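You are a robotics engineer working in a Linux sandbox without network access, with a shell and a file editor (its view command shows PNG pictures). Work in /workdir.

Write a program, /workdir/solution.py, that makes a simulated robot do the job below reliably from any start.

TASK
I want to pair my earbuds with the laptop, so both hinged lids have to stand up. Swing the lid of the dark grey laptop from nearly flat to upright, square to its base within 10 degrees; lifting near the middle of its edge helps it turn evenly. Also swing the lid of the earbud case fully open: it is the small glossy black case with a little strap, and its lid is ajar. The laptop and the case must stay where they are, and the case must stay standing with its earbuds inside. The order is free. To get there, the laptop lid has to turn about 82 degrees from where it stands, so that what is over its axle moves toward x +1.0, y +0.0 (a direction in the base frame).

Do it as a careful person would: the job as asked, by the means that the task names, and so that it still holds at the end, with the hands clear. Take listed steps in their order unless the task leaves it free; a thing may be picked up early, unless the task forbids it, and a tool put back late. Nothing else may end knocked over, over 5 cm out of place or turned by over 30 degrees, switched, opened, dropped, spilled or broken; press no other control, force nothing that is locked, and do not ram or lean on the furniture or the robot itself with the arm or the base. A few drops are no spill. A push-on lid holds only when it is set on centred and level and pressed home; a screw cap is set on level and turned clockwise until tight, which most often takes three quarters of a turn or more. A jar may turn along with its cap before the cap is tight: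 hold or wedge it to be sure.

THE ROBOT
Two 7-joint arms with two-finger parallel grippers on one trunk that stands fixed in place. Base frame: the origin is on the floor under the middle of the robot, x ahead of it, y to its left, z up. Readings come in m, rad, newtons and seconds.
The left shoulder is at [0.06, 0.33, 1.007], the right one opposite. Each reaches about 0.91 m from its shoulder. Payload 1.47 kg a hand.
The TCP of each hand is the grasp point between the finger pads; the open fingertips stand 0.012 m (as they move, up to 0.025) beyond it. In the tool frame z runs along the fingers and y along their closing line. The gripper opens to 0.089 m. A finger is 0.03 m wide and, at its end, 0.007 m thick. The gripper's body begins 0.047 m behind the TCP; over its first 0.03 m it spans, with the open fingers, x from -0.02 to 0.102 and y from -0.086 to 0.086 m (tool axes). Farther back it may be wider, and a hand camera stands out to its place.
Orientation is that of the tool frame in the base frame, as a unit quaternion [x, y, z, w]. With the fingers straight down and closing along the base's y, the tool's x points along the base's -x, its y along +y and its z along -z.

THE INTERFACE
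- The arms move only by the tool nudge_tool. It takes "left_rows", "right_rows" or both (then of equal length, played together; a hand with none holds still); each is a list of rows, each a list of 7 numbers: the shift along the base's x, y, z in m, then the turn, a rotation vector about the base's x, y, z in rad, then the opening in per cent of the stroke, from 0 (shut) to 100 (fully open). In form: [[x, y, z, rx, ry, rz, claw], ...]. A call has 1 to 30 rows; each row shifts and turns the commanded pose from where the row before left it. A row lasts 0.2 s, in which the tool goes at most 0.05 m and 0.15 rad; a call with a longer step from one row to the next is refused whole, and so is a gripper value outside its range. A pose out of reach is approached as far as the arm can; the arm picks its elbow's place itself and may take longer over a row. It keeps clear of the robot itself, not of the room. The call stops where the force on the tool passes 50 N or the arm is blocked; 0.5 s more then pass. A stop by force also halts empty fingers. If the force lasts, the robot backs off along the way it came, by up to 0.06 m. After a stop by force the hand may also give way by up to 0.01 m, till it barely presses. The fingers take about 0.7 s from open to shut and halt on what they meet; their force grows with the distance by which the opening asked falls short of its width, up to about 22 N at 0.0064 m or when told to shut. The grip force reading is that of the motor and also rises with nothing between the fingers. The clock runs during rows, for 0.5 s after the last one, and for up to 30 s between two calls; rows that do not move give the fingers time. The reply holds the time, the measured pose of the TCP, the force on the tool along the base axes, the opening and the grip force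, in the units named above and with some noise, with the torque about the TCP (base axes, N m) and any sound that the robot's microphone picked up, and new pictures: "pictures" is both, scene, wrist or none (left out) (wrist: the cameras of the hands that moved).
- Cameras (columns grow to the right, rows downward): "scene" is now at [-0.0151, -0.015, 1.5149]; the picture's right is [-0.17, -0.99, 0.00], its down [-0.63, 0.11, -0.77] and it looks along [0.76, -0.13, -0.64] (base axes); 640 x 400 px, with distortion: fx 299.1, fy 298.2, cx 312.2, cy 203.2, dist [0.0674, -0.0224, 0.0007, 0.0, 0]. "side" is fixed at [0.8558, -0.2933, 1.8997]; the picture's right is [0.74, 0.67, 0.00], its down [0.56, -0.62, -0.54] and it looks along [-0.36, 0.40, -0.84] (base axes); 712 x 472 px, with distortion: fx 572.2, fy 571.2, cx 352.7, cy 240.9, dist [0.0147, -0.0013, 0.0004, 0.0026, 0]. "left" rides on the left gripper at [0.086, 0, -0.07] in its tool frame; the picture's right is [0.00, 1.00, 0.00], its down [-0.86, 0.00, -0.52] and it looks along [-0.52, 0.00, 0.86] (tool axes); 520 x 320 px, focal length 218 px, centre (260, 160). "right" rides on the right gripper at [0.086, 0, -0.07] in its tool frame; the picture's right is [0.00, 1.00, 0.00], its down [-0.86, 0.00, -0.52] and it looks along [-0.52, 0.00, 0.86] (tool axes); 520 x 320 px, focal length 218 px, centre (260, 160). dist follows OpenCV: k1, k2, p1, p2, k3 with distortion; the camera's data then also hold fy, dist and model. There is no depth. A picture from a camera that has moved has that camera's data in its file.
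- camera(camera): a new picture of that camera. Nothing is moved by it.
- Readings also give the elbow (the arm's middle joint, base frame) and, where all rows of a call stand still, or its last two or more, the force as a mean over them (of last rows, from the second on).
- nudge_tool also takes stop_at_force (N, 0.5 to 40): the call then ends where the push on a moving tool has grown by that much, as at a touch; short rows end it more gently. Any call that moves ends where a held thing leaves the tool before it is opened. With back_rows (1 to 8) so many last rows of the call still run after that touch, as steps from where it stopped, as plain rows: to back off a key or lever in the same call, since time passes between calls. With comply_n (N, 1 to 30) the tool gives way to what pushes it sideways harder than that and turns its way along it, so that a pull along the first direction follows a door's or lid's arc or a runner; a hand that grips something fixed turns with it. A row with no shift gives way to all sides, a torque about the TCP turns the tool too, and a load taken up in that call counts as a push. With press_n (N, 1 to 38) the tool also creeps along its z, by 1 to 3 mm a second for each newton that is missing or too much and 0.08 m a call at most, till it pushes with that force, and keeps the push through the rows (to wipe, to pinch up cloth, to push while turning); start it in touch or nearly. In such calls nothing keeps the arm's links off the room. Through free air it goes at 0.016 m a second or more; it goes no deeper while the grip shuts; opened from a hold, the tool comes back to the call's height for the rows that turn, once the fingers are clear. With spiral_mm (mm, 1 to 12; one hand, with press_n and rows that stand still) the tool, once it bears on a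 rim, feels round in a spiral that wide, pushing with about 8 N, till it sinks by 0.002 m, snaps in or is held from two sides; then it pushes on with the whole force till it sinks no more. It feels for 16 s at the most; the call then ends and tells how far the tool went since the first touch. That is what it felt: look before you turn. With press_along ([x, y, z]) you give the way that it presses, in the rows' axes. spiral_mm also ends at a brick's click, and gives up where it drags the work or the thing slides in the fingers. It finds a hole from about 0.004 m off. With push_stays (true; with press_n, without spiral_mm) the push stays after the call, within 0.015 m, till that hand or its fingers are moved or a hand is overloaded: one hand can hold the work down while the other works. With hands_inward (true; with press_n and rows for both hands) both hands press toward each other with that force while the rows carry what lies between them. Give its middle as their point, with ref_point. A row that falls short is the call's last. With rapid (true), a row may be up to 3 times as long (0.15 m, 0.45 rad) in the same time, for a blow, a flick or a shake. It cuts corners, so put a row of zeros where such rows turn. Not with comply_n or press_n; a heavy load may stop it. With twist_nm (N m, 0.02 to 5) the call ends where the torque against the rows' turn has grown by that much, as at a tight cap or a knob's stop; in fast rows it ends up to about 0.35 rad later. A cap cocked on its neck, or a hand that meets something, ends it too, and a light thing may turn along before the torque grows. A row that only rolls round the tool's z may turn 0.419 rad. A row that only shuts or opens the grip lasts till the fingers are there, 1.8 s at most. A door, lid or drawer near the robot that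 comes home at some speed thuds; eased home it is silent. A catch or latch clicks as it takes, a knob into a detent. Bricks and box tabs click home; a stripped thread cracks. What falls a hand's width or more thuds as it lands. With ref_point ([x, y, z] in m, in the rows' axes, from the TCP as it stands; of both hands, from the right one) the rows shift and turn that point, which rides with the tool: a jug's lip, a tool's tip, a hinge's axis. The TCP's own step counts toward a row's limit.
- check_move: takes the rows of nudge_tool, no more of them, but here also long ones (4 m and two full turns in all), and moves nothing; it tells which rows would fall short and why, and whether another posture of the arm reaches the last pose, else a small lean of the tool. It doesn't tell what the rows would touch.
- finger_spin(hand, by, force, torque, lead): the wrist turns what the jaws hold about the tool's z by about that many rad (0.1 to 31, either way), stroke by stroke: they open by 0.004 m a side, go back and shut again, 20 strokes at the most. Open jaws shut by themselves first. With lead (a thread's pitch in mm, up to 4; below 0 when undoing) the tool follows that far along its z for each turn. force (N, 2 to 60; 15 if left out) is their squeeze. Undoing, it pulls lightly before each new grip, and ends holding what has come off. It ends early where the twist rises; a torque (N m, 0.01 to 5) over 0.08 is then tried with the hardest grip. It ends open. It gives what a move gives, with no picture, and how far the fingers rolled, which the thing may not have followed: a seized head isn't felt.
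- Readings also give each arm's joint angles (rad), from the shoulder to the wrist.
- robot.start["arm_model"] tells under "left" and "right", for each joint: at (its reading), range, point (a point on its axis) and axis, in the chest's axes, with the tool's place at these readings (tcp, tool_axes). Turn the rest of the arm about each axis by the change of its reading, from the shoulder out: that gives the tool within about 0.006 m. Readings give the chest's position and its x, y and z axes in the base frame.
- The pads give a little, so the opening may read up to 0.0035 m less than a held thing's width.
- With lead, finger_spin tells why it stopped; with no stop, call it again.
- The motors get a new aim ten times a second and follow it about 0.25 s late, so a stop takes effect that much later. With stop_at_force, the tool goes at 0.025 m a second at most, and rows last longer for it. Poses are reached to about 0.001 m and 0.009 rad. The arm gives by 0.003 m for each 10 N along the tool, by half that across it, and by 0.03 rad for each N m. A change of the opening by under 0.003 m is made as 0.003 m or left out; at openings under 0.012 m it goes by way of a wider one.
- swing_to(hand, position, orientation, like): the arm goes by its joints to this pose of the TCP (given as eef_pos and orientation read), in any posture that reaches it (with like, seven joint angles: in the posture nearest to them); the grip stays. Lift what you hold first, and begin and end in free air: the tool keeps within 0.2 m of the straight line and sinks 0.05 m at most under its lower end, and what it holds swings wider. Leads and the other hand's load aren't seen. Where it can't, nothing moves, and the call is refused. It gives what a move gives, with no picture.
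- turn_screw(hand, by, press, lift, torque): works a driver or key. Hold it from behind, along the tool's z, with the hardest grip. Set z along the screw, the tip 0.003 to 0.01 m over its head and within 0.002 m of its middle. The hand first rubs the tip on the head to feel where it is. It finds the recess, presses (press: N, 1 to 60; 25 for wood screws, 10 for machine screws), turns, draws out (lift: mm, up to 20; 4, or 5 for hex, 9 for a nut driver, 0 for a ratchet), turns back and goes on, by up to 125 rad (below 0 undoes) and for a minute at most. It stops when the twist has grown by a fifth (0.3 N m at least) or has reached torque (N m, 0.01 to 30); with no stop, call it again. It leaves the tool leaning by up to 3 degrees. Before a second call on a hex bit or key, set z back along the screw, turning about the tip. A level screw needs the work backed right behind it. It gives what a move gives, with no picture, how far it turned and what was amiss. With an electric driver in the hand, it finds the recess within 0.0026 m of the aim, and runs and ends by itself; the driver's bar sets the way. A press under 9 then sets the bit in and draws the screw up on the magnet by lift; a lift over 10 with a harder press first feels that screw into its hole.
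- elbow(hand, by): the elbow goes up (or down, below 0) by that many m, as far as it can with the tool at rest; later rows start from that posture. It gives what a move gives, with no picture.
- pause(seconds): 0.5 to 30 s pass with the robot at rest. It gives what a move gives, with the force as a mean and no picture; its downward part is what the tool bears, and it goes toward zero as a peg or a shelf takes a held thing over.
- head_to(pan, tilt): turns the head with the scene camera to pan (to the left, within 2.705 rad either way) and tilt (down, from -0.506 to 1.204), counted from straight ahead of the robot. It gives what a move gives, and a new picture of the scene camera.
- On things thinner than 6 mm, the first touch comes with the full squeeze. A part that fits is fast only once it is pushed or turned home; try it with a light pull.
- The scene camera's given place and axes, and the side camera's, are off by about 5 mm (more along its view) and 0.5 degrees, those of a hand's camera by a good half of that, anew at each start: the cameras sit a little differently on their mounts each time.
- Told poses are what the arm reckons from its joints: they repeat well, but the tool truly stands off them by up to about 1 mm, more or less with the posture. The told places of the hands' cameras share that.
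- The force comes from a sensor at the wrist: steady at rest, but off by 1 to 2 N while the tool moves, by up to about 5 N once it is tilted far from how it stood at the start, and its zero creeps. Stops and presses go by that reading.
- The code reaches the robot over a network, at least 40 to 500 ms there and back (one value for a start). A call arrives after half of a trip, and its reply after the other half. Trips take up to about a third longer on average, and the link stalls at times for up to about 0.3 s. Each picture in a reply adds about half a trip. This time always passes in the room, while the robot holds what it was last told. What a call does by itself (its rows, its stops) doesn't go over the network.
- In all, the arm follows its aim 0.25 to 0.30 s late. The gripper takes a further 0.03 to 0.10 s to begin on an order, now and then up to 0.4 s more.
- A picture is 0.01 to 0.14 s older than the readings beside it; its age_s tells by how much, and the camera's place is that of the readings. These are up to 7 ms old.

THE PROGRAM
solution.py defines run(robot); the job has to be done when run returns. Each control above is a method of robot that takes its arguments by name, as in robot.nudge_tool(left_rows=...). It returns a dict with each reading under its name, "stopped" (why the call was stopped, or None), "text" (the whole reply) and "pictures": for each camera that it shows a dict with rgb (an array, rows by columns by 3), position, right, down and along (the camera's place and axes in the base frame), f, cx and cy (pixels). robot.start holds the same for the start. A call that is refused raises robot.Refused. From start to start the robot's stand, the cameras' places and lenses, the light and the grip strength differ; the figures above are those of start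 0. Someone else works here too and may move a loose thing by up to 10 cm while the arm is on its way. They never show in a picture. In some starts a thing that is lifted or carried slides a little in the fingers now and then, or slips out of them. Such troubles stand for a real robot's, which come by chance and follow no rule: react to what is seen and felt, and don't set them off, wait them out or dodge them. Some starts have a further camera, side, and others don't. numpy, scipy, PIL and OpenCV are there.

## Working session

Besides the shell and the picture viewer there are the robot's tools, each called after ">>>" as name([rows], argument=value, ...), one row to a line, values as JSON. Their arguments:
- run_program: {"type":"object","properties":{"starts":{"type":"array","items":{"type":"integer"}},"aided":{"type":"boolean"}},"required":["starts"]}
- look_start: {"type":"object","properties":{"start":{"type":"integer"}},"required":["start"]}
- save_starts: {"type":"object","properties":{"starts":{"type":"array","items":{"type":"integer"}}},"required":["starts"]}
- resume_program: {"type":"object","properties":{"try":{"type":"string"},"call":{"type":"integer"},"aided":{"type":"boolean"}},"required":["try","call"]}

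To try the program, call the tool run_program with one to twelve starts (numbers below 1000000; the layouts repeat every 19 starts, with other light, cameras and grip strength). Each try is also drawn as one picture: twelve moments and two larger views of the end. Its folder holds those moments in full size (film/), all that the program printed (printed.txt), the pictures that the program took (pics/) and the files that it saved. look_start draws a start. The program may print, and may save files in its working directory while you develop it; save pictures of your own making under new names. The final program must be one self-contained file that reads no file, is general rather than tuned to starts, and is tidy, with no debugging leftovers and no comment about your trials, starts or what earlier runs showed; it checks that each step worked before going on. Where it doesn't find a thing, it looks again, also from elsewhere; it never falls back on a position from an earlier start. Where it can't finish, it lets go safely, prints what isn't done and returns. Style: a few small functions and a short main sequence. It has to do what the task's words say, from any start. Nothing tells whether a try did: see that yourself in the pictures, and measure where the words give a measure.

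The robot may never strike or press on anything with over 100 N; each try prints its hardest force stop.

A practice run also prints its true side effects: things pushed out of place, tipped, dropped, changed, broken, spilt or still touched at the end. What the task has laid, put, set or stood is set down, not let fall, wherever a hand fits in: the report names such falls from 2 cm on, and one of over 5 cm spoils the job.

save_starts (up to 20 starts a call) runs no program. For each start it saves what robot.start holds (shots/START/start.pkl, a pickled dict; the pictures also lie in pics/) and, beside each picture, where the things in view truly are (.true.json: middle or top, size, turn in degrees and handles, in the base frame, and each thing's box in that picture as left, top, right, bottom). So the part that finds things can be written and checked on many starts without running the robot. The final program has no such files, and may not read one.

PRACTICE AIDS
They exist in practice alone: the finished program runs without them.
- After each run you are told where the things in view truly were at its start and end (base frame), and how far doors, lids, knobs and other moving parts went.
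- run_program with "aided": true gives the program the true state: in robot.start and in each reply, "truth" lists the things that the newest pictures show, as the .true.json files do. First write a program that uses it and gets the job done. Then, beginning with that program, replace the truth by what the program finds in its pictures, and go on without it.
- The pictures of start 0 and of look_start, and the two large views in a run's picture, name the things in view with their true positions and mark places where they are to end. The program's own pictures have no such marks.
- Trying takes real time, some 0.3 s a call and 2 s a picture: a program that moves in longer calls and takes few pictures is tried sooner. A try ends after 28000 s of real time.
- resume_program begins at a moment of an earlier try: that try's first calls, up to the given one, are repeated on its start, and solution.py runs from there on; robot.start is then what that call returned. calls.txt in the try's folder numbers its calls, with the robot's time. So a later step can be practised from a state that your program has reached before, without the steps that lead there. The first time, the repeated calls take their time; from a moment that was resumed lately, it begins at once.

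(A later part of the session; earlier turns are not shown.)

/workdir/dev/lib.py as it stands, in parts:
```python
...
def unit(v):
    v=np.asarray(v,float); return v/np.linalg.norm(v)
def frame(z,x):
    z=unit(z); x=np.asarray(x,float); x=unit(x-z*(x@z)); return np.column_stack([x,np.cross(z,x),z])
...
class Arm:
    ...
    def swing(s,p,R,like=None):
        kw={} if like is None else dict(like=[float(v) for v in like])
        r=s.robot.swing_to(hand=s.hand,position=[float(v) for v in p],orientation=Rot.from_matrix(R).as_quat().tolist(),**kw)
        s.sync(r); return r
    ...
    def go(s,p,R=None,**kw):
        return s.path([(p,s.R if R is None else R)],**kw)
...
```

>>> run_program(starts=[1], aided=true)

```text
start 1: the program ran to its end; ended at 32 s after 13 calls; force stops 1, the hardest at 50 N; side effects: none; picture: runs/002_start1/film.png
truly, at the start (base frame, m): laptop lid middle [0.632, -0.1, 0.965], turned to 8.3 degrees (shut 0.0, open 125.0); earbud case lid middle [0.606, 0.239, 0.99], turned to 29.9 degrees (shut 0.0, open 95.0)
truly, at the end (base frame, m): laptop lid middle [0.632, -0.1, 0.964], turned to 8.0 degrees (shut 0.0, open 125.0); earbud case lid middle [0.606, 0.239, 0.99], turned to 29.8 degrees (shut 0.0, open 95.0); left earbud middle [0.602, 0.243, 0.963], turned -86.0 degrees; right earbud middle [0.601, 0.221, 0.969], turned -88.0 degrees; earbud case middle [0.601, 0.22, 0.948], turned -90.0 degrees; phone middle [0.85, 0.243, 1.072], turned -90.0 degrees; phone side key middle [0.858, 0.218, 1.109], slid to -0.0 (shut 0.0, open 0.001); wireless receiver middle [0.873, 0.357, 0.948], turned -90.0 degrees; monitor level knob middle [0.902, 0.299, 0.956], turned to 150.0 degrees (shut 0.0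, open 300.0); headphone level knob middle [0.902, 0.325, 0.956], turned to 100.0 degrees (shut 0.0, open 300.0); microphone gain knob middle [0.902, 0.241, 0.956], turned to 0.0 degrees (shut 0.0, open 300.0); phantom power key middle [0.908, 0.271, 0.952], slid to -0.0 (shut 0.0, open 0.002); instrument gain knob middle [0.902, 0.213, 0.956], turned to 60.0 degrees (shut 0.0, open 300.0); round lens case middle [0.95, 0.345, 0.997], turned -90.0 degrees; desk mat middle [0.632, -0.087, 0.932], turned -90.0 degrees; laptop middle [0.63, -0.1, 0.939], turned -90.0 degrees
truly, parts that move: laptop lid turns from 0 (shut) to 125 (open) degrees: 8.3 at the start, 8 to 8.3 on the way, 8 at the end; earbud case lid turns from 0 (shut) to 95 (open) degrees: 29.9 at the start, 29.8 to 29.9 on the way, 29.8 at the end; phone side key slides from 0 (shut) to 1 (open) mm: -0 at the start, -0 to -0 on the way, -0 at the end; instrument gain knob turns from 0 (shut) to 300 (open) degrees: 60 at the start, 60 to 60 on the way, 60 at the end; monitor level knob turns from 0 (shut) to 300 (open) degrees: 150 at the start, 150 to 150 on the way, 150 at the end; headphone level knob turns from 0 (shut) to 300 (open) degrees: 100 at the start, 100 to 100 on the way, 100 at the end; microphone gain knob turns from 0 (shut) to 300 (open) degrees: 0 at the start, 0 to 0 on the way, 0 at the end; phantom power key slides from 0 (shut) to 2 (open) mm: -0 at the start, -0 to -0 on the way, -0 at the end
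: [-0.04, 0.01, 0.0]
right_grip_width: 0.089
right_finger_force: 0.1
right_joint angles: [0.682, -0.117, 0.073, 1.138, 0.009, 2.122, -2.381]
right_elbow: [0.071, -0.316, 1.3041]
left joints allow a turn about the tool's z of: [5.934, -0.175]
chest position: [-0.0007, -0.0001, 1.007]
chest axes: [[1.0, 0.0, 0.0007], [0.0, 1.0, 0.0001], [-0.0007, -0.0001, 1.0]]
head pan, tilt: [-0.113, 0.761]
left [0.602  0.3173 0.9758] t: 23.6
left_eef_pos: [0.602, 0.3167, 0.9817]
left_orientation: [0.522, -0.522, 0.479, 0.476]
left_wrist_force: [-4.0, 0.3, 14.5]
left_ft_torque: [1.29, 0.14, 0.24]
left_grip_width: 0.089
left_finger_force: 0.0
left_joint angles: [-1.157, 0.951, 1.025, 1.649, 0.654, 1.401, -2.051]
left_elbow: [0.2031, 0.545, 1.155]
right_eef_pos: [0.3071, -0.0901, 1.3028]
right_orientation: [0.0, 1.0, -0.001, 0.001]
right_wrist_force: [-0.3, 0.4, -0.1]
right_ft_torque: [-0.05, -0.04, 0.0]
right_grip_width: 0.089
right_finger_force: 0.0
right_joint angles: [0.682, -0.117, 0.073, 1.136, 0.009, 2.122, -2.381]
right_elbow: [0.071, -0.316, 1.3041]
left joints allow a turn about the tool's z of: [1.745, -5.236]
chest position: [-0.0006, 0.0001, 1.0069]
chest axes: [[1.0, 0.0, 0.0004], [0.0, 1.0, 0.0001], [-0.0004, -0.0001, 1.0]]
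head pan, tilt: [-0.113, 0.761]
STOP stopped in row 3 (left hand): the force on the tool passed its limit at 50 N (the readings are from after the stop); the commanded pose is now the measured one
leftfront [0.5431 0.2929 0.9762] t: 29.8
left_eef_pos: [0.5431, 0.2922, 0.9814]
left_orientation: [0.678, -0.283, 0.627, 0.259]
left_wrist_force: [-1.4, 1.8, 2.1]
left_ft_torque: [0.18, 0.13, 0.0]
left_grip_width: 0.089
left_finger_force: 0.0
left_joint angles: [-1.99, 0.298, 1.689, 2.55, 1.789, 0.995, -2.635]
left_elbow: [0.075, 0.425, 1.2889]
right_eef_pos: [0.3076, -0.09, 1.3026]
right_orientation: [0.001, 1.0, -0.001, 0.0]
right_wrist_force: [0.1, 0.0, -0.1]
right_ft_torque: [0.0, 0.01, 0.0]
right_grip_width: 0.089
right_finger_force: 0.0
right_joint angles: [0.682, -0.117, 0.073, 1.136, 0.009, 2.122, -2.381]
right_elbow: [0.071, -0.316, 1.3041]
left joints allow a turn about the tool's z of: [0.349, -5.76]
chest position: [-0.0002, 0.0002, 1.0069]
chest axes: [[1.0, 0.0, 0.0001], [0.0, 1.0, 0.0], [-0.0001, 0.0, 1.0]]
head pan, tilt: [-0.113, 0.761]
stops so far: 1, the hardest at 50 N
stopped in row 3 (left hand): the force on the tool passed its limit at 50 N (the readings are from after the stop); the commanded pose is now the measured one
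```

```bash
cd /workdir; ls runs/002_start1 runs/002_start1/pics runs/002_start1/film; cat runs/002_start1/calls.txt | cut -c1-200; head -c 2500 runs/002_start1/printed.txt; grep -n STOP runs/002_start1/printed.txt
```

```text
runs/002_start1:
calls.txt
film
film.png
pics
printed.txt
shots.pkl
solution.py

runs/002_start1/film:
00_0s.png
01_5s.png
02_5s.png
03_7s.png
04_12s.png
05_14s.png
06_14s.png
07_22s.png
08_24s.png
09_30s.png
10_30s.png
11_32s.png

runs/002_start1/pics:
000_left.json
000_left.png
000_right.json
000_right.png
000_scene.json
000_scene.png
000_side.json
000_side.png
004_left.json
004_left.png
004_scene.json
004_scene.png
008_left.json
008_left.png
008_scene.json
008_scene.png
012_left.json
012_left.png
012_scene.json
012_scene.png
015_left.json
015_left.png
015_scene.json
015_scene.png
1 5.3 s swing_to
2 7.3 s nudge_tool
3 9.4 s nudge_tool
4 12.4 s swing_to
5 13.9 s nudge_tool
6 16.0 s nudge_tool
7 22.1 s swing_to
8 23.6 s nudge_tool
9 25.6 s nudge_tool
10 28.0 s swing_to
11 29.8 s nudge_tool
12 31.9 s nudge_tool
[{'name': 'laptop lid', 'centre': [0.632, -0.1, 0.965], 'handles': [[0.509, -0.1, 0.983]], 'moves': 'turns', 'axis': [0.0, 1.0, 0.0], 'pivot': [0.752, -0.1, 0.945], 'now': 8.3, 'shut_open': [0.0, 125.0]}, {'name': 'earbud case lid', 'centre': [0.606, 0.239, 0.99], 'handles': [[0.592, 0.238, 0.987]], 'moves': 'turns', 'axis': [0.01, 0.95, -0.3], 'pivot': [0.612, 0.234, 0.973], 'now': 29.9, 'shut_open': [0.0, 95.0]}]
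top refused it found no way there; nothing moved
front45 [0.508  0.234  1.0042] t: 7.3
left_eef_pos: [0.5075, 0.2346, 1.0029]
left_orientation: [0.788, -0.002, 0.616, 0.001]
left_wrist_force: [-0.5, 1.1, -0.1]
left_ft_torque: [-0.03, -0.04, -0.17]
left_grip_width: 0.089
left_finger_force: 0.0
left_joint angles: [-1.225, -1.007, 1.353, 2.923, -0.286, -0.946, 1.122]
left_elbow: [0.026, 0.0851, 1.173]
right_eef_pos: [0.3078, -0.0901, 1.3028]
right_orientation: [0.0, 1.0, -0.001, 0.0]
right_wrist_force: [0.0, -0.1, 0.0]
right_ft_torque: [0.01, 0.0, 0.0]
right_grip_width: 0.089
right_finger_force: 0.3
right_joint angles: [0.682, -0.117, 0.073, 1.136, 0.009, 2.122, -2.381]
right_elbow: [0.071, -0.316, 1.3041]
left joints allow a turn about the tool's z of: [5.236, -0.349]
chest position: [0.0001, -0.0001, 1.0069]
chest axes: [[1.0, 0.0, 0.0], [0.0, 1.0, 0.0001], [0.0, -0.0001, 1.0]]
head pan, tilt: [-0.113, 0.761]
front30 [0.5265 0.234  0.9647] t: 13.9
left_eef_pos: [0.5299, 0.2341, 0.9857]
left_orientation: [0.72, -0.002, 0.694, 0.001]
left_wrist_force: [-6.2, 6.0, 34.1]
left_ft_torque: [0.22, 3.18, -0.4]
left_grip_width: 0.089
left_finger_force: 0.0
left_joint angles: [0.775, -0.278, -0.461, 2.787, -2.749, 1.005, 2.805]
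left_elbow: [0.0509, 0.371, 1.3017]
right_eef_pos: [0.307, -0.0899, 1.3027]
right_orientation: [0.0, 1.0, -0.001, 0.001]
right_wrist_force: [0.1, 0.2, -0.2]
right_ft_torque: [-0.04, 0.01, 0.0]
right_grip_width: 0.089
right_finger_force: 0.1
right_joint angles: [0.682, -0.117, 0.073, 1.138, 0.009, 2.122, -2.381]
right_elbow: [0.071, -0.316, 1.3041]
left joints allow a turn about the tool's z of: [5.934, -0.175]
chest position: [-0.0007, -0.0001, 1.007]
chest axes: [[1.0, 0.0, 0.0007], [0.0, 1.0, 0.0001], [-0.0007, -0.0001, 1.0]]
head pan, tilt: [-0.113, 0.761]
left [0.602  0.3173 0.9758] t: 23.6
left_eef_pos: [0.602, 0.3167, 0.9817]
left_orientation: [0.522, -0.522, 0.479, 0.476]
left_wrist_force: [-4.0, 0.3, 14.5]
left_ft_torque: [1.29, 0.14, 0.24]
left_grip_width: 0.089
left_finger_force: 0.0
left_joint angles: [-1.157, 0.951, 1.02566:STOP stopped in row 3 (left hand): the force on the tool passed its limit at 50 N (the readings are from after the stop); the commanded pose is now the measured one
```

View /workdir/runs/002_start1/film.png

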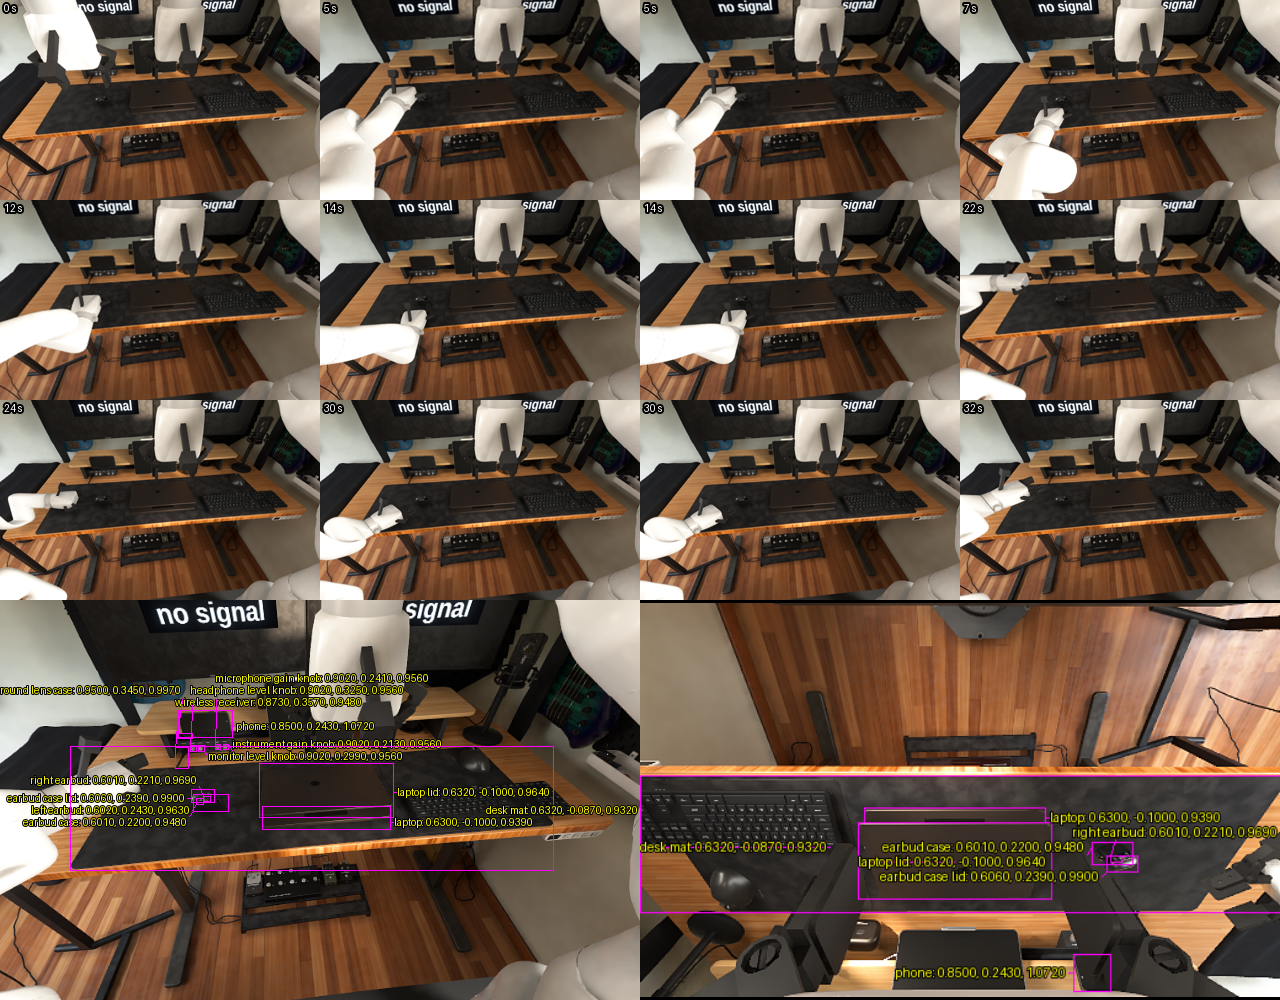

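```bash
cd /workdir; python3 -c "
from PIL import Image
W=Image.new('RGB',(1040*2,640*2))
for i,n in enumerate(['004','008','012','015']):
    im=Image.open(f'runs/002_start1/pics/{n}_left.png').resize((1040,640),Image.BICUBIC).point(lambda v:255*(v/255)**0.7)
    W.paste(im,(1040*(i%2),640*(i//2)))
W.save('/tmp/a.png')
"
```

```text
(no output)
```

View /tmp/a.png

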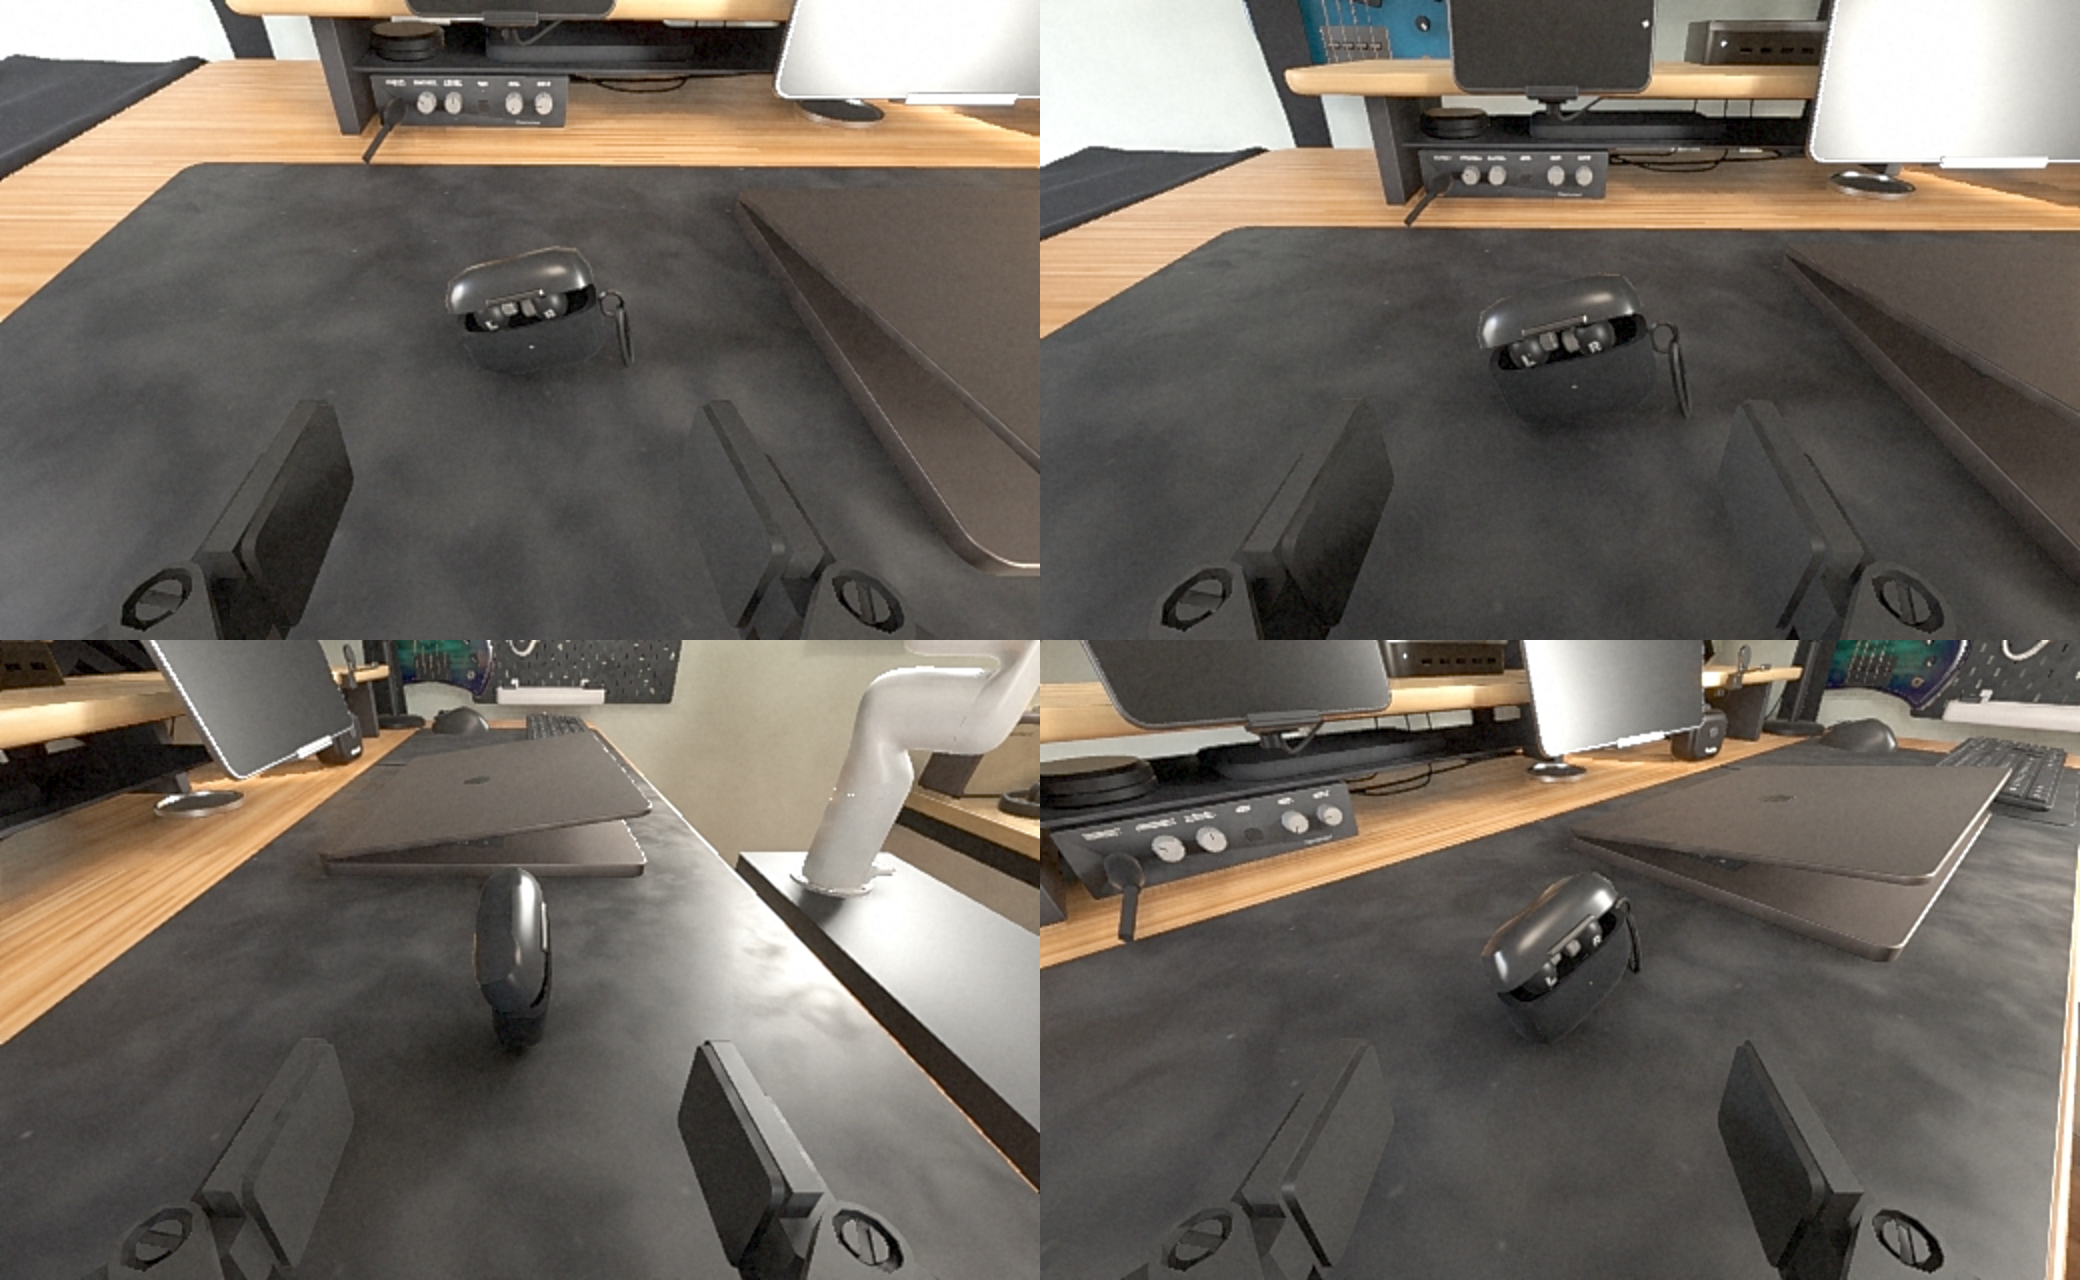

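```bash
cd /workdir; python3 -c "
from PIL import Image
W=Image.new('RGB',(840*2,840*2))
for i,(n,c) in enumerate([('004',(268,158)),('008',(270,172)),('012',(258,160)),('015',(260,160))]):
    im=Image.open(f'runs/002_start1/pics/{n}_left.png').crop((c[0]-60,c[1]-60,c[0]+60,c[1]+60)).resize((840,840),Image.BICUBIC).point(lambda v:min(255,330*(v/255)**0.6))
    W.paste(im,(840*(i%2),840*(i//2)))
W.save('/tmp/a.png')
"; cat runs/002_start1/pics/0{04,08,12,15}_left.json
```

```text
{"position": [0.461, 0.2344, 1.1041], "right": [-0.0062, -1.0, -0.0012], "down": [-0.7093, 0.0053, -0.7049], "along": [0.7049, -0.0035, -0.7094], "f": 217.7, "cx": 260.0, "cy": 160.0, "age_s": 0.105}{"position": [0.4634, 0.2337, 1.075], "right": [-0.0031, -1.0, -0.0031], "down": [-0.5481, 0.0043, -0.8364], "along": [0.8364, -0.0009, -0.5481], "f": 217.7, "cx": 260.0, "cy": 160.0, "age_s": 0.108}{"position": [0.6022, 0.3781, 1.0742], "right": [-1.0, -0.0037, -0.0025], "down": [-0.0002, 0.5917, -0.8062], "along": [0.0044, -0.8062, -0.5917], "f": 217.7, "cx": 260.0, "cy": 160.0, "age_s": 0.111}{"position": [0.499, 0.3359, 1.0737], "right": [-0.7089, -0.7053, -0.0023], "down": [-0.4116, 0.4163, -0.8108], "along": [0.5728, -0.5738, -0.5854], "f": 217.7, "cx": 260.0, "cy": 160.0, "age_s": 0.102}
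```

View /tmp/a.png

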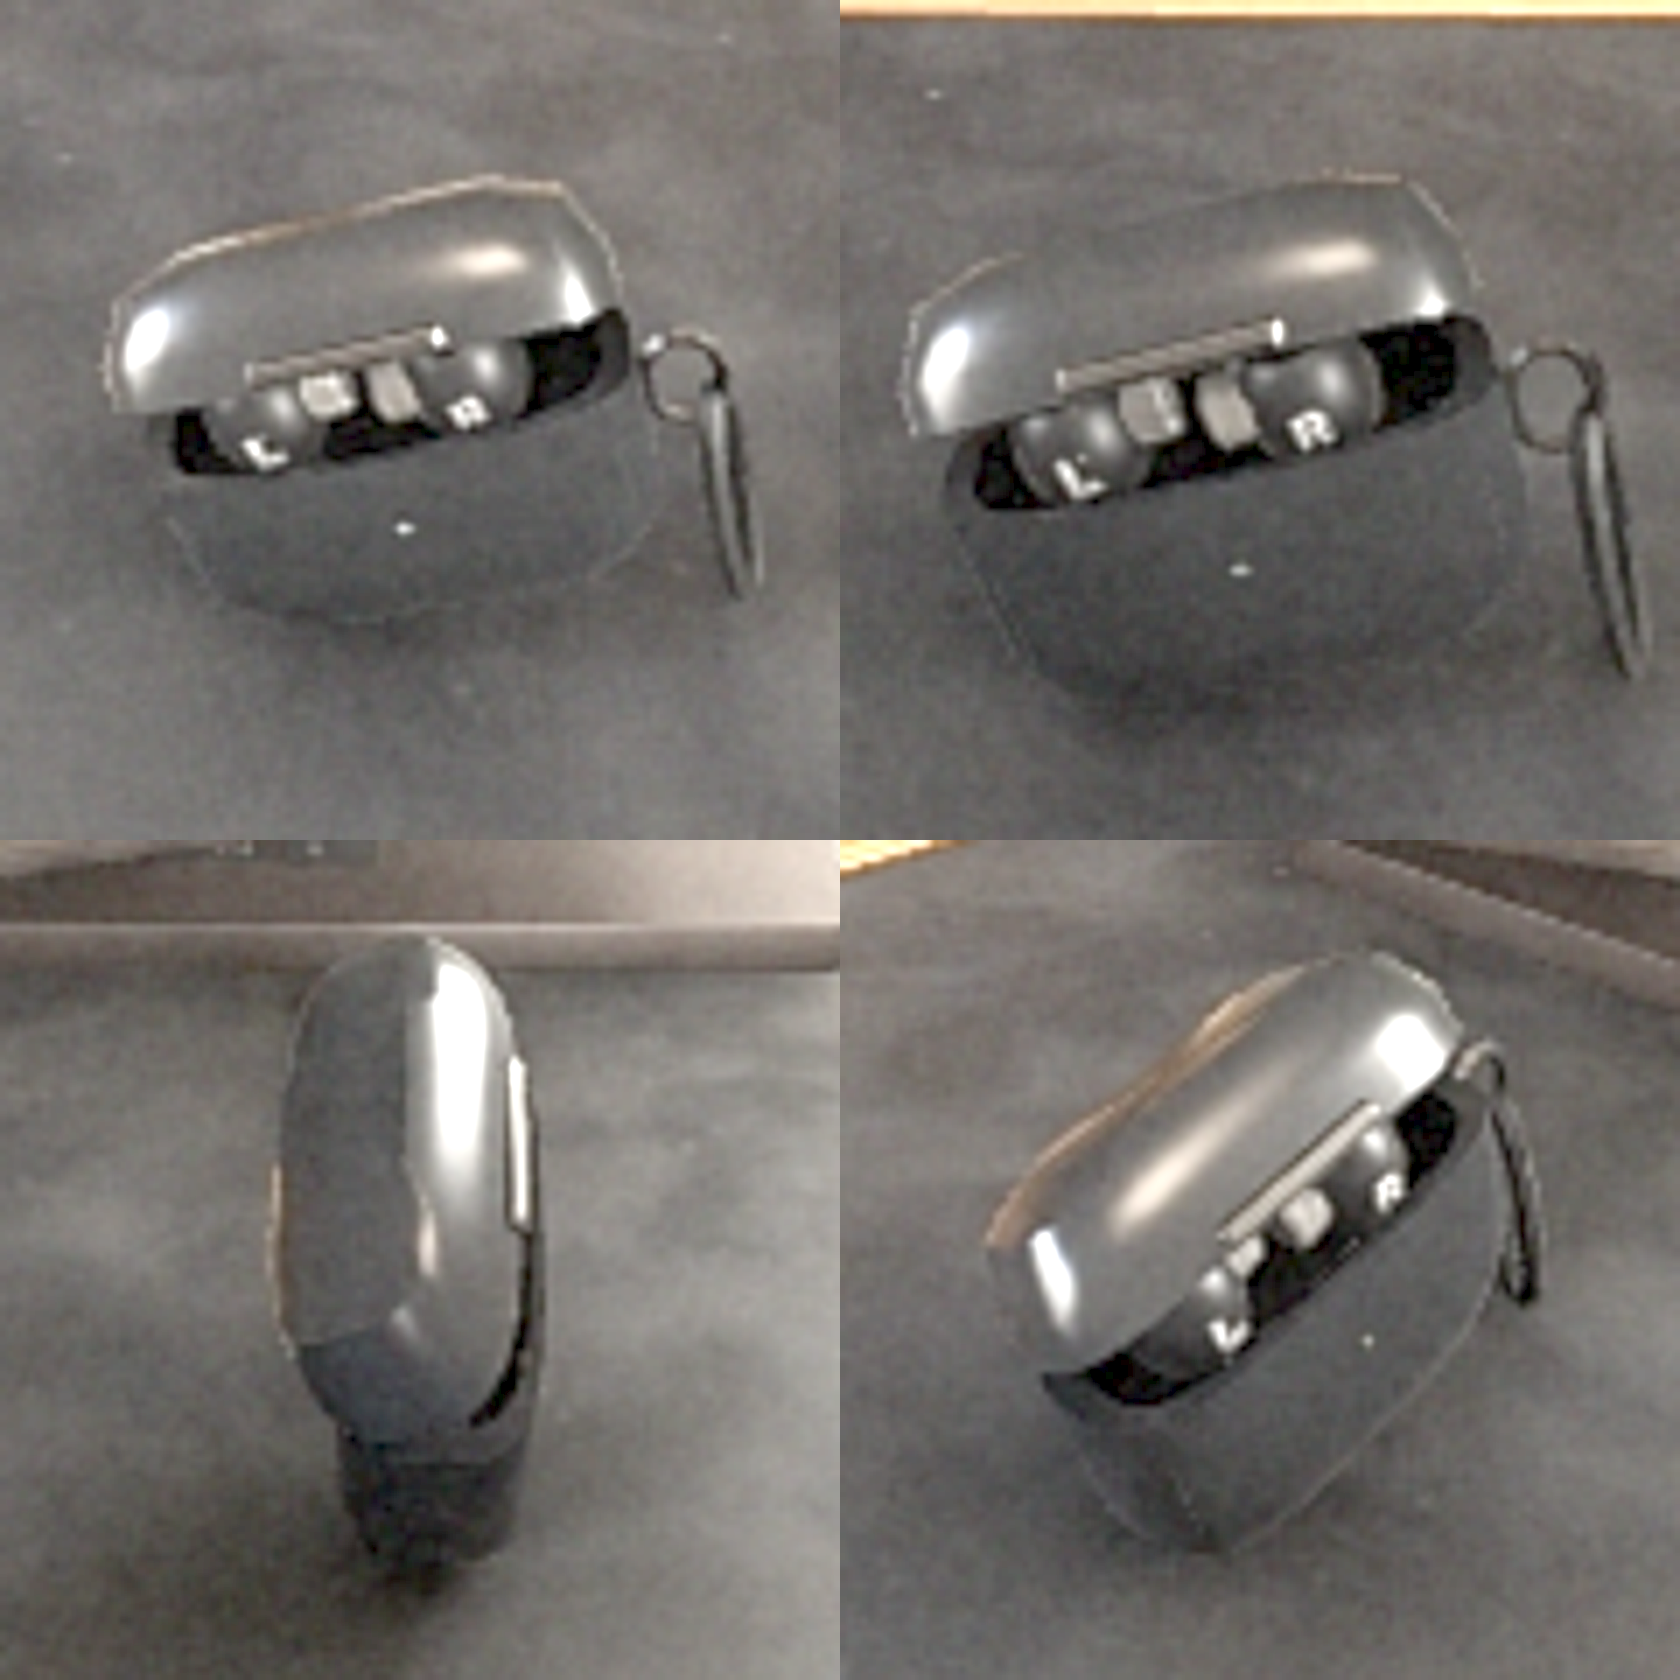

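```bash
cd /workdir; cat > dev/kin.py <<'EOF'
class Kin:
    def __init__(s,start,hand):
        m=start['arm_model'][hand]; o=np.array(start['chest position'])
        s.at=np.array(m['at']); s.lim=np.array(m['range']); s.pt=np.array(m['point'])+o
        s.ax=np.array([unit(a) for a in m['axis']]); s.tcp=np.array(m['tcp'])+o
        s.R0=Rot.from_matrix(np.array(m['tool_axes']).T).as_matrix()
    def fk(s,q):
        R=np.eye(3); t=np.zeros(3); P=[];A=[]
        Q=Rot.from_rotvec(s.ax*(q-s.at)[:,None]).as_matrix()
        for i in range(7):
            P.append(R@s.pt[i]+t); A.append(R@s.ax[i])
            t=t+R@(s.pt[i]-Q[i]@s.pt[i]); R=R@Q[i]
        return R@s.tcp+t,R@s.R0,np.array(P),np.array(A)
    def ik(s,p,R,q0,n=80):
        q=np.array(q0,float)
        for _ in range(n):
            t,Q,P,A=s.fk(q)
            e=np.r_[p-t,0.3*Rot.from_matrix(R@Q.T).as_rotvec()]
            if np.linalg.norm(e)<2e-4: return q
            J=np.vstack([np.cross(A,t-P).T,0.3*A.T])
            dq=J.T@np.linalg.solve(J@J.T+1e-4*np.eye(6),e)
            q=np.clip(q+dq*min(1,0.4/np.abs(dq).max()),s.lim[:,0]+0.03,s.lim[:,1]-0.03)
        return None
EOF
cat > /tmp/k1.py <<'EOF'
exec(open('dev/lib.py').read()); exec(open('dev/kin.py').read())
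s=pickle.load(open('shots/0/start.pkl','rb'))
for hand in('left','right'):
    K=Kin(s,hand)
    t,R,P,A=K.fk(np.zeros(7)); print(hand,t,'\n',R,'\n',P,'\n',A)
K=Kin(s,'left')
for x,y in((0.6,0.234),(0.7,0.284),(0.8,0.284)):
  for pitch in (15,30,45,60,75,90):
    a=np.radians(pitch)
    R=frame([np.cos(a),0,-np.sin(a)],[np.sin(a),0,np.cos(a)])
    out=[]
    for q0 in ([0,0.3,0,1.2,0,0.3,0],[0,0.3,0,1.2,3,0.5,0],[0,0.3,0,1.2,0,0.3,3]):
        q=K.ik(np.array([x,y,0.99]),R,q0); out.append(None if q is None else q.round(2).tolist())
    print(x,pitch,out)
EOF
python3 /tmp/k1.py
```

```text
left [-0.0413  0.3301  1.8891] 
 [[-1.      0.0001  0.0001]
 [-0.0001 -1.      0.0001]
 [ 0.0001  0.0001  1.    ]] 
 [[ 0.0598  0.33    1.0069]
 [ 0.0598  0.33    1.0069]
 [ 0.0598  0.33    1.2999]
 [ 0.1123  0.33    1.2999]
 [ 0.0348  0.33    1.6423]
 [ 0.0348  0.33    1.6423]
 [-0.0413  0.33    1.7393]] 
 [[ 0.      0.     -1.    ]
 [-0.0001  1.      0.    ]
 [ 0.      0.     -1.    ]
 [-0.      1.     -0.0001]
 [ 0.     -0.0001 -1.    ]
 [-0.0002  1.     -0.0001]
 [-0.0001 -0.0001 -1.    ]]
right [-0.0413 -0.33    1.8892] 
 [[-1.     -0.0001 -0.0002]
 [ 0.0001 -1.      0.0001]
 [-0.0002  0.0001  1.    ]] 
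 [[ 0.0598 -0.33    1.0069]
 [ 0.0598 -0.33    1.0069]
 [ 0.0598 -0.33    1.2999]
 [ 0.1122 -0.33    1.2999]
 [ 0.0348 -0.3299  1.6424]
 [ 0.0348 -0.3299  1.6424]
 [-0.0413 -0.33    1.7394]] 
 [[ 0.      0.      1.    ]
 [ 0.      1.      0.    ]
 [-0.     -0.      1.    ]
 [ 0.0002  1.     -0.    ]
 [-0.0001  0.      1.    ]
 [ 0.0001  1.     -0.    ]
 [-0.0002  0.0001  1.    ]]
0.6 15 [[-0.34, 0.32, 0.77, 2.56, 0.49, -1.08, -0.37], [-1.26, -0.78, 1.49, 2.37, 3.02, 0.4, -2.24], [-0.56, 0.42, 1.02, 2.54, 0.53, -1.14, -0.51]]
0.6 30 [[-1.39, -0.44, 1.45, 2.57, -0.39, -0.47, 0.76], [-1.3, -0.5, 1.57, 2.21, 2.53, 0.08, -1.97], [0.31, 0.05, 0.1, 2.51, 0.74, -0.55, -0.45]]
0.6 45 [[-0.12, -0.08, 0.23, 2.39, -0.82, 0.08, 0.9], [-0.86, -0.17, 1.03, 2.45, -0.2, 0.01, 0.41], [-0.93, -0.2, 1.11, 2.45, -0.01, 0.01, 0.26]]
0.6 60 [[0.16, -0.05, 0.03, 2.24, -0.22, 0.45, 0.36], [-0.02, -0.05, 0.21, 2.24, -0.2, 0.45, 0.35], [-0.62, -0.08, 0.81, 2.24, -0.1, 0.44, 0.28]]
0.6 75 [[0.18, 0.07, 0.02, 1.98, -0.07, 0.84, 0.23], [0.16, 0.07, 0.03, 1.98, -0.07, 0.84, 0.23], [-0.5, 0.09, 0.71, 1.97, -0.15, 0.85, 0.29]]
0.6 90 [[0.15, 0.25, 0.03, 1.66, -0.01, 1.23, 0.18], [0.23, 0.25, -0.06, 1.66, 0.02, 1.23, 0.16], [-0.4, 0.31, 0.67, 1.65, -0.2, 1.25, 0.31]]
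0.7 15 [[0.37, 0.43, -0.28, 2.28, 0.11, -0.85, 0.07], None, [0.61, 0.47, -0.57, 2.28, 0.02, -0.84, 0.25]]
0.7 30 [[0.61, 0.29, -0.57, 2.25, -0.08, -0.41, 0.24], [0.89, 0.37, -0.78, 1.85, 2.56, 0.02, -2.26], [0.1, 0.26, 0.08, 2.23, 0.41, -0.42, -0.3]]
0.7 45 [[0.11, 0.2, -0.07, 2.1, -0.33, 0.06, 0.37], [0.5, 0.21, -0.43, 2.11, 0.08, 0.05, 0.04], [-0.22, 0.21, 0.25, 2.08, -0.6, 0.09, 0.58]]
0.7 60 [[0.09, 0.24, -0.01, 1.88, -0.08, 0.5, 0.14], [0.31, 0.25, -0.25, 1.88, 0.04, 0.5, 0.06], [-0.46, 0.28, 0.58, 1.87, -0.37, 0.53, 0.33]]
0.7 75 [[0.08, 0.38, 0.0, 1.56, -0.03, 0.94, 0.09], [0.3, 0.39, -0.27, 1.56, 0.11, 0.94, 0.01], [-0.41, 0.44, 0.61, 1.55, -0.34, 0.98, 0.28]]
0.7 90 [[0.07, 0.63, -0.0, 1.09, 0.0, 1.42, 0.07], [0.26, 0.65, -0.32, 1.09, 0.19, 1.43, -0.02], [-0.27, 0.7, 0.6, 1.08, -0.37, 1.46, 0.25]]
0.8 15 [[0.31, 0.66, -0.29, 1.86, 0.05, -0.66, 0.15], [0.65, 0.63, -0.68, 1.59, 3.02, 0.27, -2.64], [0.71, 0.86, -0.94, 1.84, -0.28, -0.7, 0.85]]
0.8 30 [[0.27, 0.54, -0.26, 1.82, -0.12, -0.25, 0.25], [-0.04, 0.6, 0.36, 1.59, 1.27, -0.34, -1.31], [0.33, 0.56, -0.44, 1.77, -0.61, -0.26, 0.77]]
0.8 45 [[0.1, 0.5, -0.04, 1.66, -0.13, 0.19, 0.19], [0.47, 0.55, -0.46, 1.64, 0.5, 0.23, -0.26], [-0.24, 0.53, 0.34, 1.63, -0.64, 0.26, 0.54]]
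0.8 60 [[0.07, 0.59, -0.01, 1.37, -0.05, 0.67, 0.1], [0.39, 0.63, -0.44, 1.36, 0.33, 0.69, -0.11], [-0.3, 0.65, 0.52, 1.35, -0.51, 0.73, 0.35]]
0.8 75 [[0.08, 0.86, -0.02, 0.78, -0.0, 1.23, 0.06], [0.25, 0.9, -0.44, 0.77, 0.35, 1.26, -0.05], [-0.15, 0.92, 0.54, 0.76, -0.48, 1.28, 0.22]]
0.8 90 [None, None, None]
```

```bash
cd /workdir; cat > dev/e2.py <<'EOF'
def pitched(deg,yaw=0):
    a=np.radians(deg)
    return Rot.from_euler('z',yaw,degrees=True).as_matrix()@frame([np.cos(a),0,-np.sin(a)],[np.sin(a),0,np.cos(a)])
def run(robot):
    L=Arm(robot,'left')
    p=np.array([0.58,0.38,1.08])
    L.swing(p,pitched(90),like=[0,0.25,0,1.66,0,1.23,0])
    for claw,pitch,roll in [(100,90,0),(70,90,0),(30,90,0),(0,90,0),(0,75,0),(0,60,0),(0,45,0),(0,30,0),(0,60,90),(0,45,90)]:
        R=pitched(pitch)@Rot.from_euler('z',roll,degrees=True).as_matrix()
        L.go([0.58,0.38,0.99],R,claw=claw)
        L.go([0.58,0.38,0.975],R,claw=claw)
        r0=robot.pause(seconds=0.6)
        r=L.go([0.58,0.38,0.935],R,step=0.0015,stop_at_force=2.0)
        r1=robot.pause(seconds=0.6)
        print(claw,pitch,roll,r1['left_eef_pos'],r1['left_grip_width'],np.array(r1['left_wrist_force'])-r0['left_wrist_force'],r0['left_wrist_force'])
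        L.go([0.58,0.38,0.99],R)
    print(r['text'])
EOF
cat dev/lib.py dev/e2.py > solution.py
```

```text
(no output)
```

>>> run_program(starts=[1], aided=true)

```text
start 1: the program ran to its end; ended at 110 s after 61 calls; force stops 0; side effects: none; picture: runs/003_start1/film.png
truly, at the start (base frame, m): laptop lid middle [0.632, -0.1, 0.965], turned to 8.3 degrees (shut 0.0, open 125.0); earbud case lid middle [0.606, 0.239, 0.99], turned to 29.9 degrees (shut 0.0, open 95.0)
truly, at the end (base frame, m): laptop lid middle [0.631, -0.1, 0.962], turned to 6.9 degrees (shut 0.0, open 125.0); earbud case lid middle [0.606, 0.239, 0.99], turned to 29.5 degrees (shut 0.0, open 95.0); left earbud middle [0.601, 0.243, 0.963], turned -86.0 degrees; earbud case middle [0.6, 0.22, 0.948], turned -90.0 degrees; right earbud middle [0.6, 0.221, 0.969], turned -88.0 degrees; wireless receiver middle [0.873, 0.357, 0.948], turned -90.0 degrees; phone middle [0.85, 0.243, 1.072], turned -90.0 degrees; headphone level knob middle [0.902, 0.325, 0.956], turned to 100.0 degrees (shut 0.0, open 300.0); monitor level knob middle [0.902, 0.299, 0.956], turned to 150.0 degrees (shut 0.0, open 300.0); phone side key middle [0.858, 0.218, 1.109], slid to -0.0 (shut 0.0, open 0.001); microphone gain knob middle [0.902, 0.241, 0.956], turned to 0.0 degrees (shut 0.0, open 300.0); instrument gain knob middle [0.902, 0.213, 0.956], turned to 60.0 degrees (shut 0.0, open 300.0); round lens case middle [0.95, 0.345, 0.997], turned -90.0 degrees; audio interface middle [0.965, 0.283, 0.954], turned -90.0 degrees
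truly, parts that move: laptop lid turns from 0 (shut) to 125 (open) degrees: 8.3 at the start, 6.9 to 8.3 on the way, 6.9 at the end; earbud case lid turns from 0 (shut) to 95 (open) degrees: 29.9 at the start, 29.5 to 29.9 on the way, 29.5 at the end; phone side key slides from 0 (shut) to 1 (open) mm: -0 at the start, -0 to -0 on the way, -0 at the end; headphone level knob turns from 0 (shut) to 300 (open) degrees: 100 at the start, 100 to 100 on the way, 100 at the end; monitor level knob turns from 0 (shut) to 300 (open) degrees: 150 at the start, 150 to 150 on the way, 150 at the end; instrument gain knob turns from 0 (shut) to 300 (open) degrees: 60 at the start, 60 to 60 on the way, 60 at the end; microphone gain knob turns from 0 (shut) to 300 (open) degrees: 0 at the start, 0 to 0 on the way, 0 at the end
 the tool got
0 90 0 [0.5801, 0.38, 0.9584] 0.0 [ 0.1 -0.1 -0.1] [-0.3, -0.1, 0.1]
STOP stopped in row 11 (left hand): the force on the tool changed by as much as was asked; the commanded pose now lies on the row's line, as far along as the tool got
0 75 0 [0.5802, 0.38, 0.9614] 0.0 [-0.3  0.1  0.1] [0.0, 0.3, -0.1]
STOP stopped in row 10 (left hand): the force on the tool changed by as much as was asked; the commanded pose now lies on the row's line, as far along as the tool got
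0 60 0 [0.5795, 0.3803, 0.9627] 0.0 [-0.1  0.1  0.4] [-0.3, 0.4, -0.2]
STOP stopped in row 11 (left hand): the force on the tool changed by as much as was asked; the commanded pose now lies on the row's line, as far along as the tool got
0 45 0 [0.5797, 0.38, 0.962] 0.0 [-0.3  0.4  0.7] [0.0, 0.9, -0.2]
STOP stopped in row 13 (left hand): the force on the tool changed by as much as was asked; the commanded pose now lies on the row's line, as far along as the tool got
0 30 0 [0.5801, 0.3793, 0.9595] 0.0 [-0.6 -0.3  0.3] [-0.1, 1.1, -0.3]
STOP stopped in row 13 (left hand): the force on the tool changed by as much as was asked; the commanded pose now lies on the row's line, as far along as the tool got
0 60 90 [0.579, 0.3795, 0.9576] 0.0 [0.  0.  0.2] [-0.3, 0.4, -0.1]
STOP stopped in row 16 (left hand): the force on the tool changed by as much as was asked; the commanded pose now lies on the row's line, as far along as the tool got
0 45 90 [0.5796, 0.3807, 0.9548] 0.0 [-0.2 -0.1  0.4] [-0.2, 1.0, -0.3]
t: 106.9
left_eef_pos: [0.5796, 0.3807, 0.9548]
left_orientation: [0.654, -0.652, 0.273, -0.27]
left_wrist_force: [-0.6, 0.7, 0.3]
left_ft_torque: [-0.07, -0.05, -0.07]
left_grip_width: 0.0
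left_finger_force: 23.0
left_joint angles: [0.827, -0.143, -1.018, 2.571, -0.375, -0.133, -1.414]
left_elbow: [0.0831, 0.371, 1.3008]
right_eef_pos: [0.3078, -0.09, 1.3028]
right_orientation: [0.0, 1.0, -0.001, 0.0]
right_wrist_force: [-0.2, -0.2, 0.4]
right_ft_torque: [0.03, -0.02, -0.01]
right_grip_width: 0.089
right_finger_force: 0.0
right_joint angles: [0.682, -0.117, 0.075, 1.136, 0.009, 2.122, -2.381]
right_elbow: [0.071, -0.316, 1.3041]
left joints allow a turn about the tool's z of: [2.443, -5.76]
chest position: [0.0001, -0.0, 1.0069]
chest axes: [[1.0, 0.0, 0.0], [0.0, 1.0, 0.0], [0.0, 0.0, 1.0]]
head pan, tilt: [-0.113, 0.761]
stopped in row 16 (left hand): the force on the tool changed by as much as was asked; the commanded pose now lies on the row's line, as far along as the tool got
```

```bash
cd /workdir; grep -v STOP runs/003_start1/printed.txt | head -12
```

```text
100 90 0 [0.5801, 0.3798, 0.9465] 0.089 [ 0.1 -0.2  0. ] [-0.2, -0.1, 0.0]
70 90 0 [0.5802, 0.3798, 0.9548] 0.0621 [0.1 0.1 0.2] [-0.1, -0.1, -0.3]
30 90 0 [0.5803, 0.3801, 0.9589] 0.0269 [0.1 0.1 0.1] [0.0, 0.0, -0.1]
0 90 0 [0.5801, 0.38, 0.9584] 0.0 [ 0.1 -0.1 -0.1] [-0.3, -0.1, 0.1]
0 75 0 [0.5802, 0.38, 0.9614] 0.0 [-0.3  0.1  0.1] [0.0, 0.3, -0.1]
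0 60 0 [0.5795, 0.3803, 0.9627] 0.0 [-0.1  0.1  0.4] [-0.3, 0.4, -0.2]
0 45 0 [0.5797, 0.38, 0.962] 0.0 [-0.3  0.4  0.7] [0.0, 0.9, -0.2]
0 30 0 [0.5801, 0.3793, 0.9595] 0.0 [-0.6 -0.3  0.3] [-0.1, 1.1, -0.3]
0 60 90 [0.579, 0.3795, 0.9576] 0.0 [0.  0.  0.2] [-0.3, 0.4, -0.1]
0 45 90 [0.5796, 0.3807, 0.9548] 0.0 [-0.2 -0.1  0.4] [-0.2, 1.0, -0.3]
t: 106.9
left_eef_pos: [0.5796, 0.3807, 0.9548]
```

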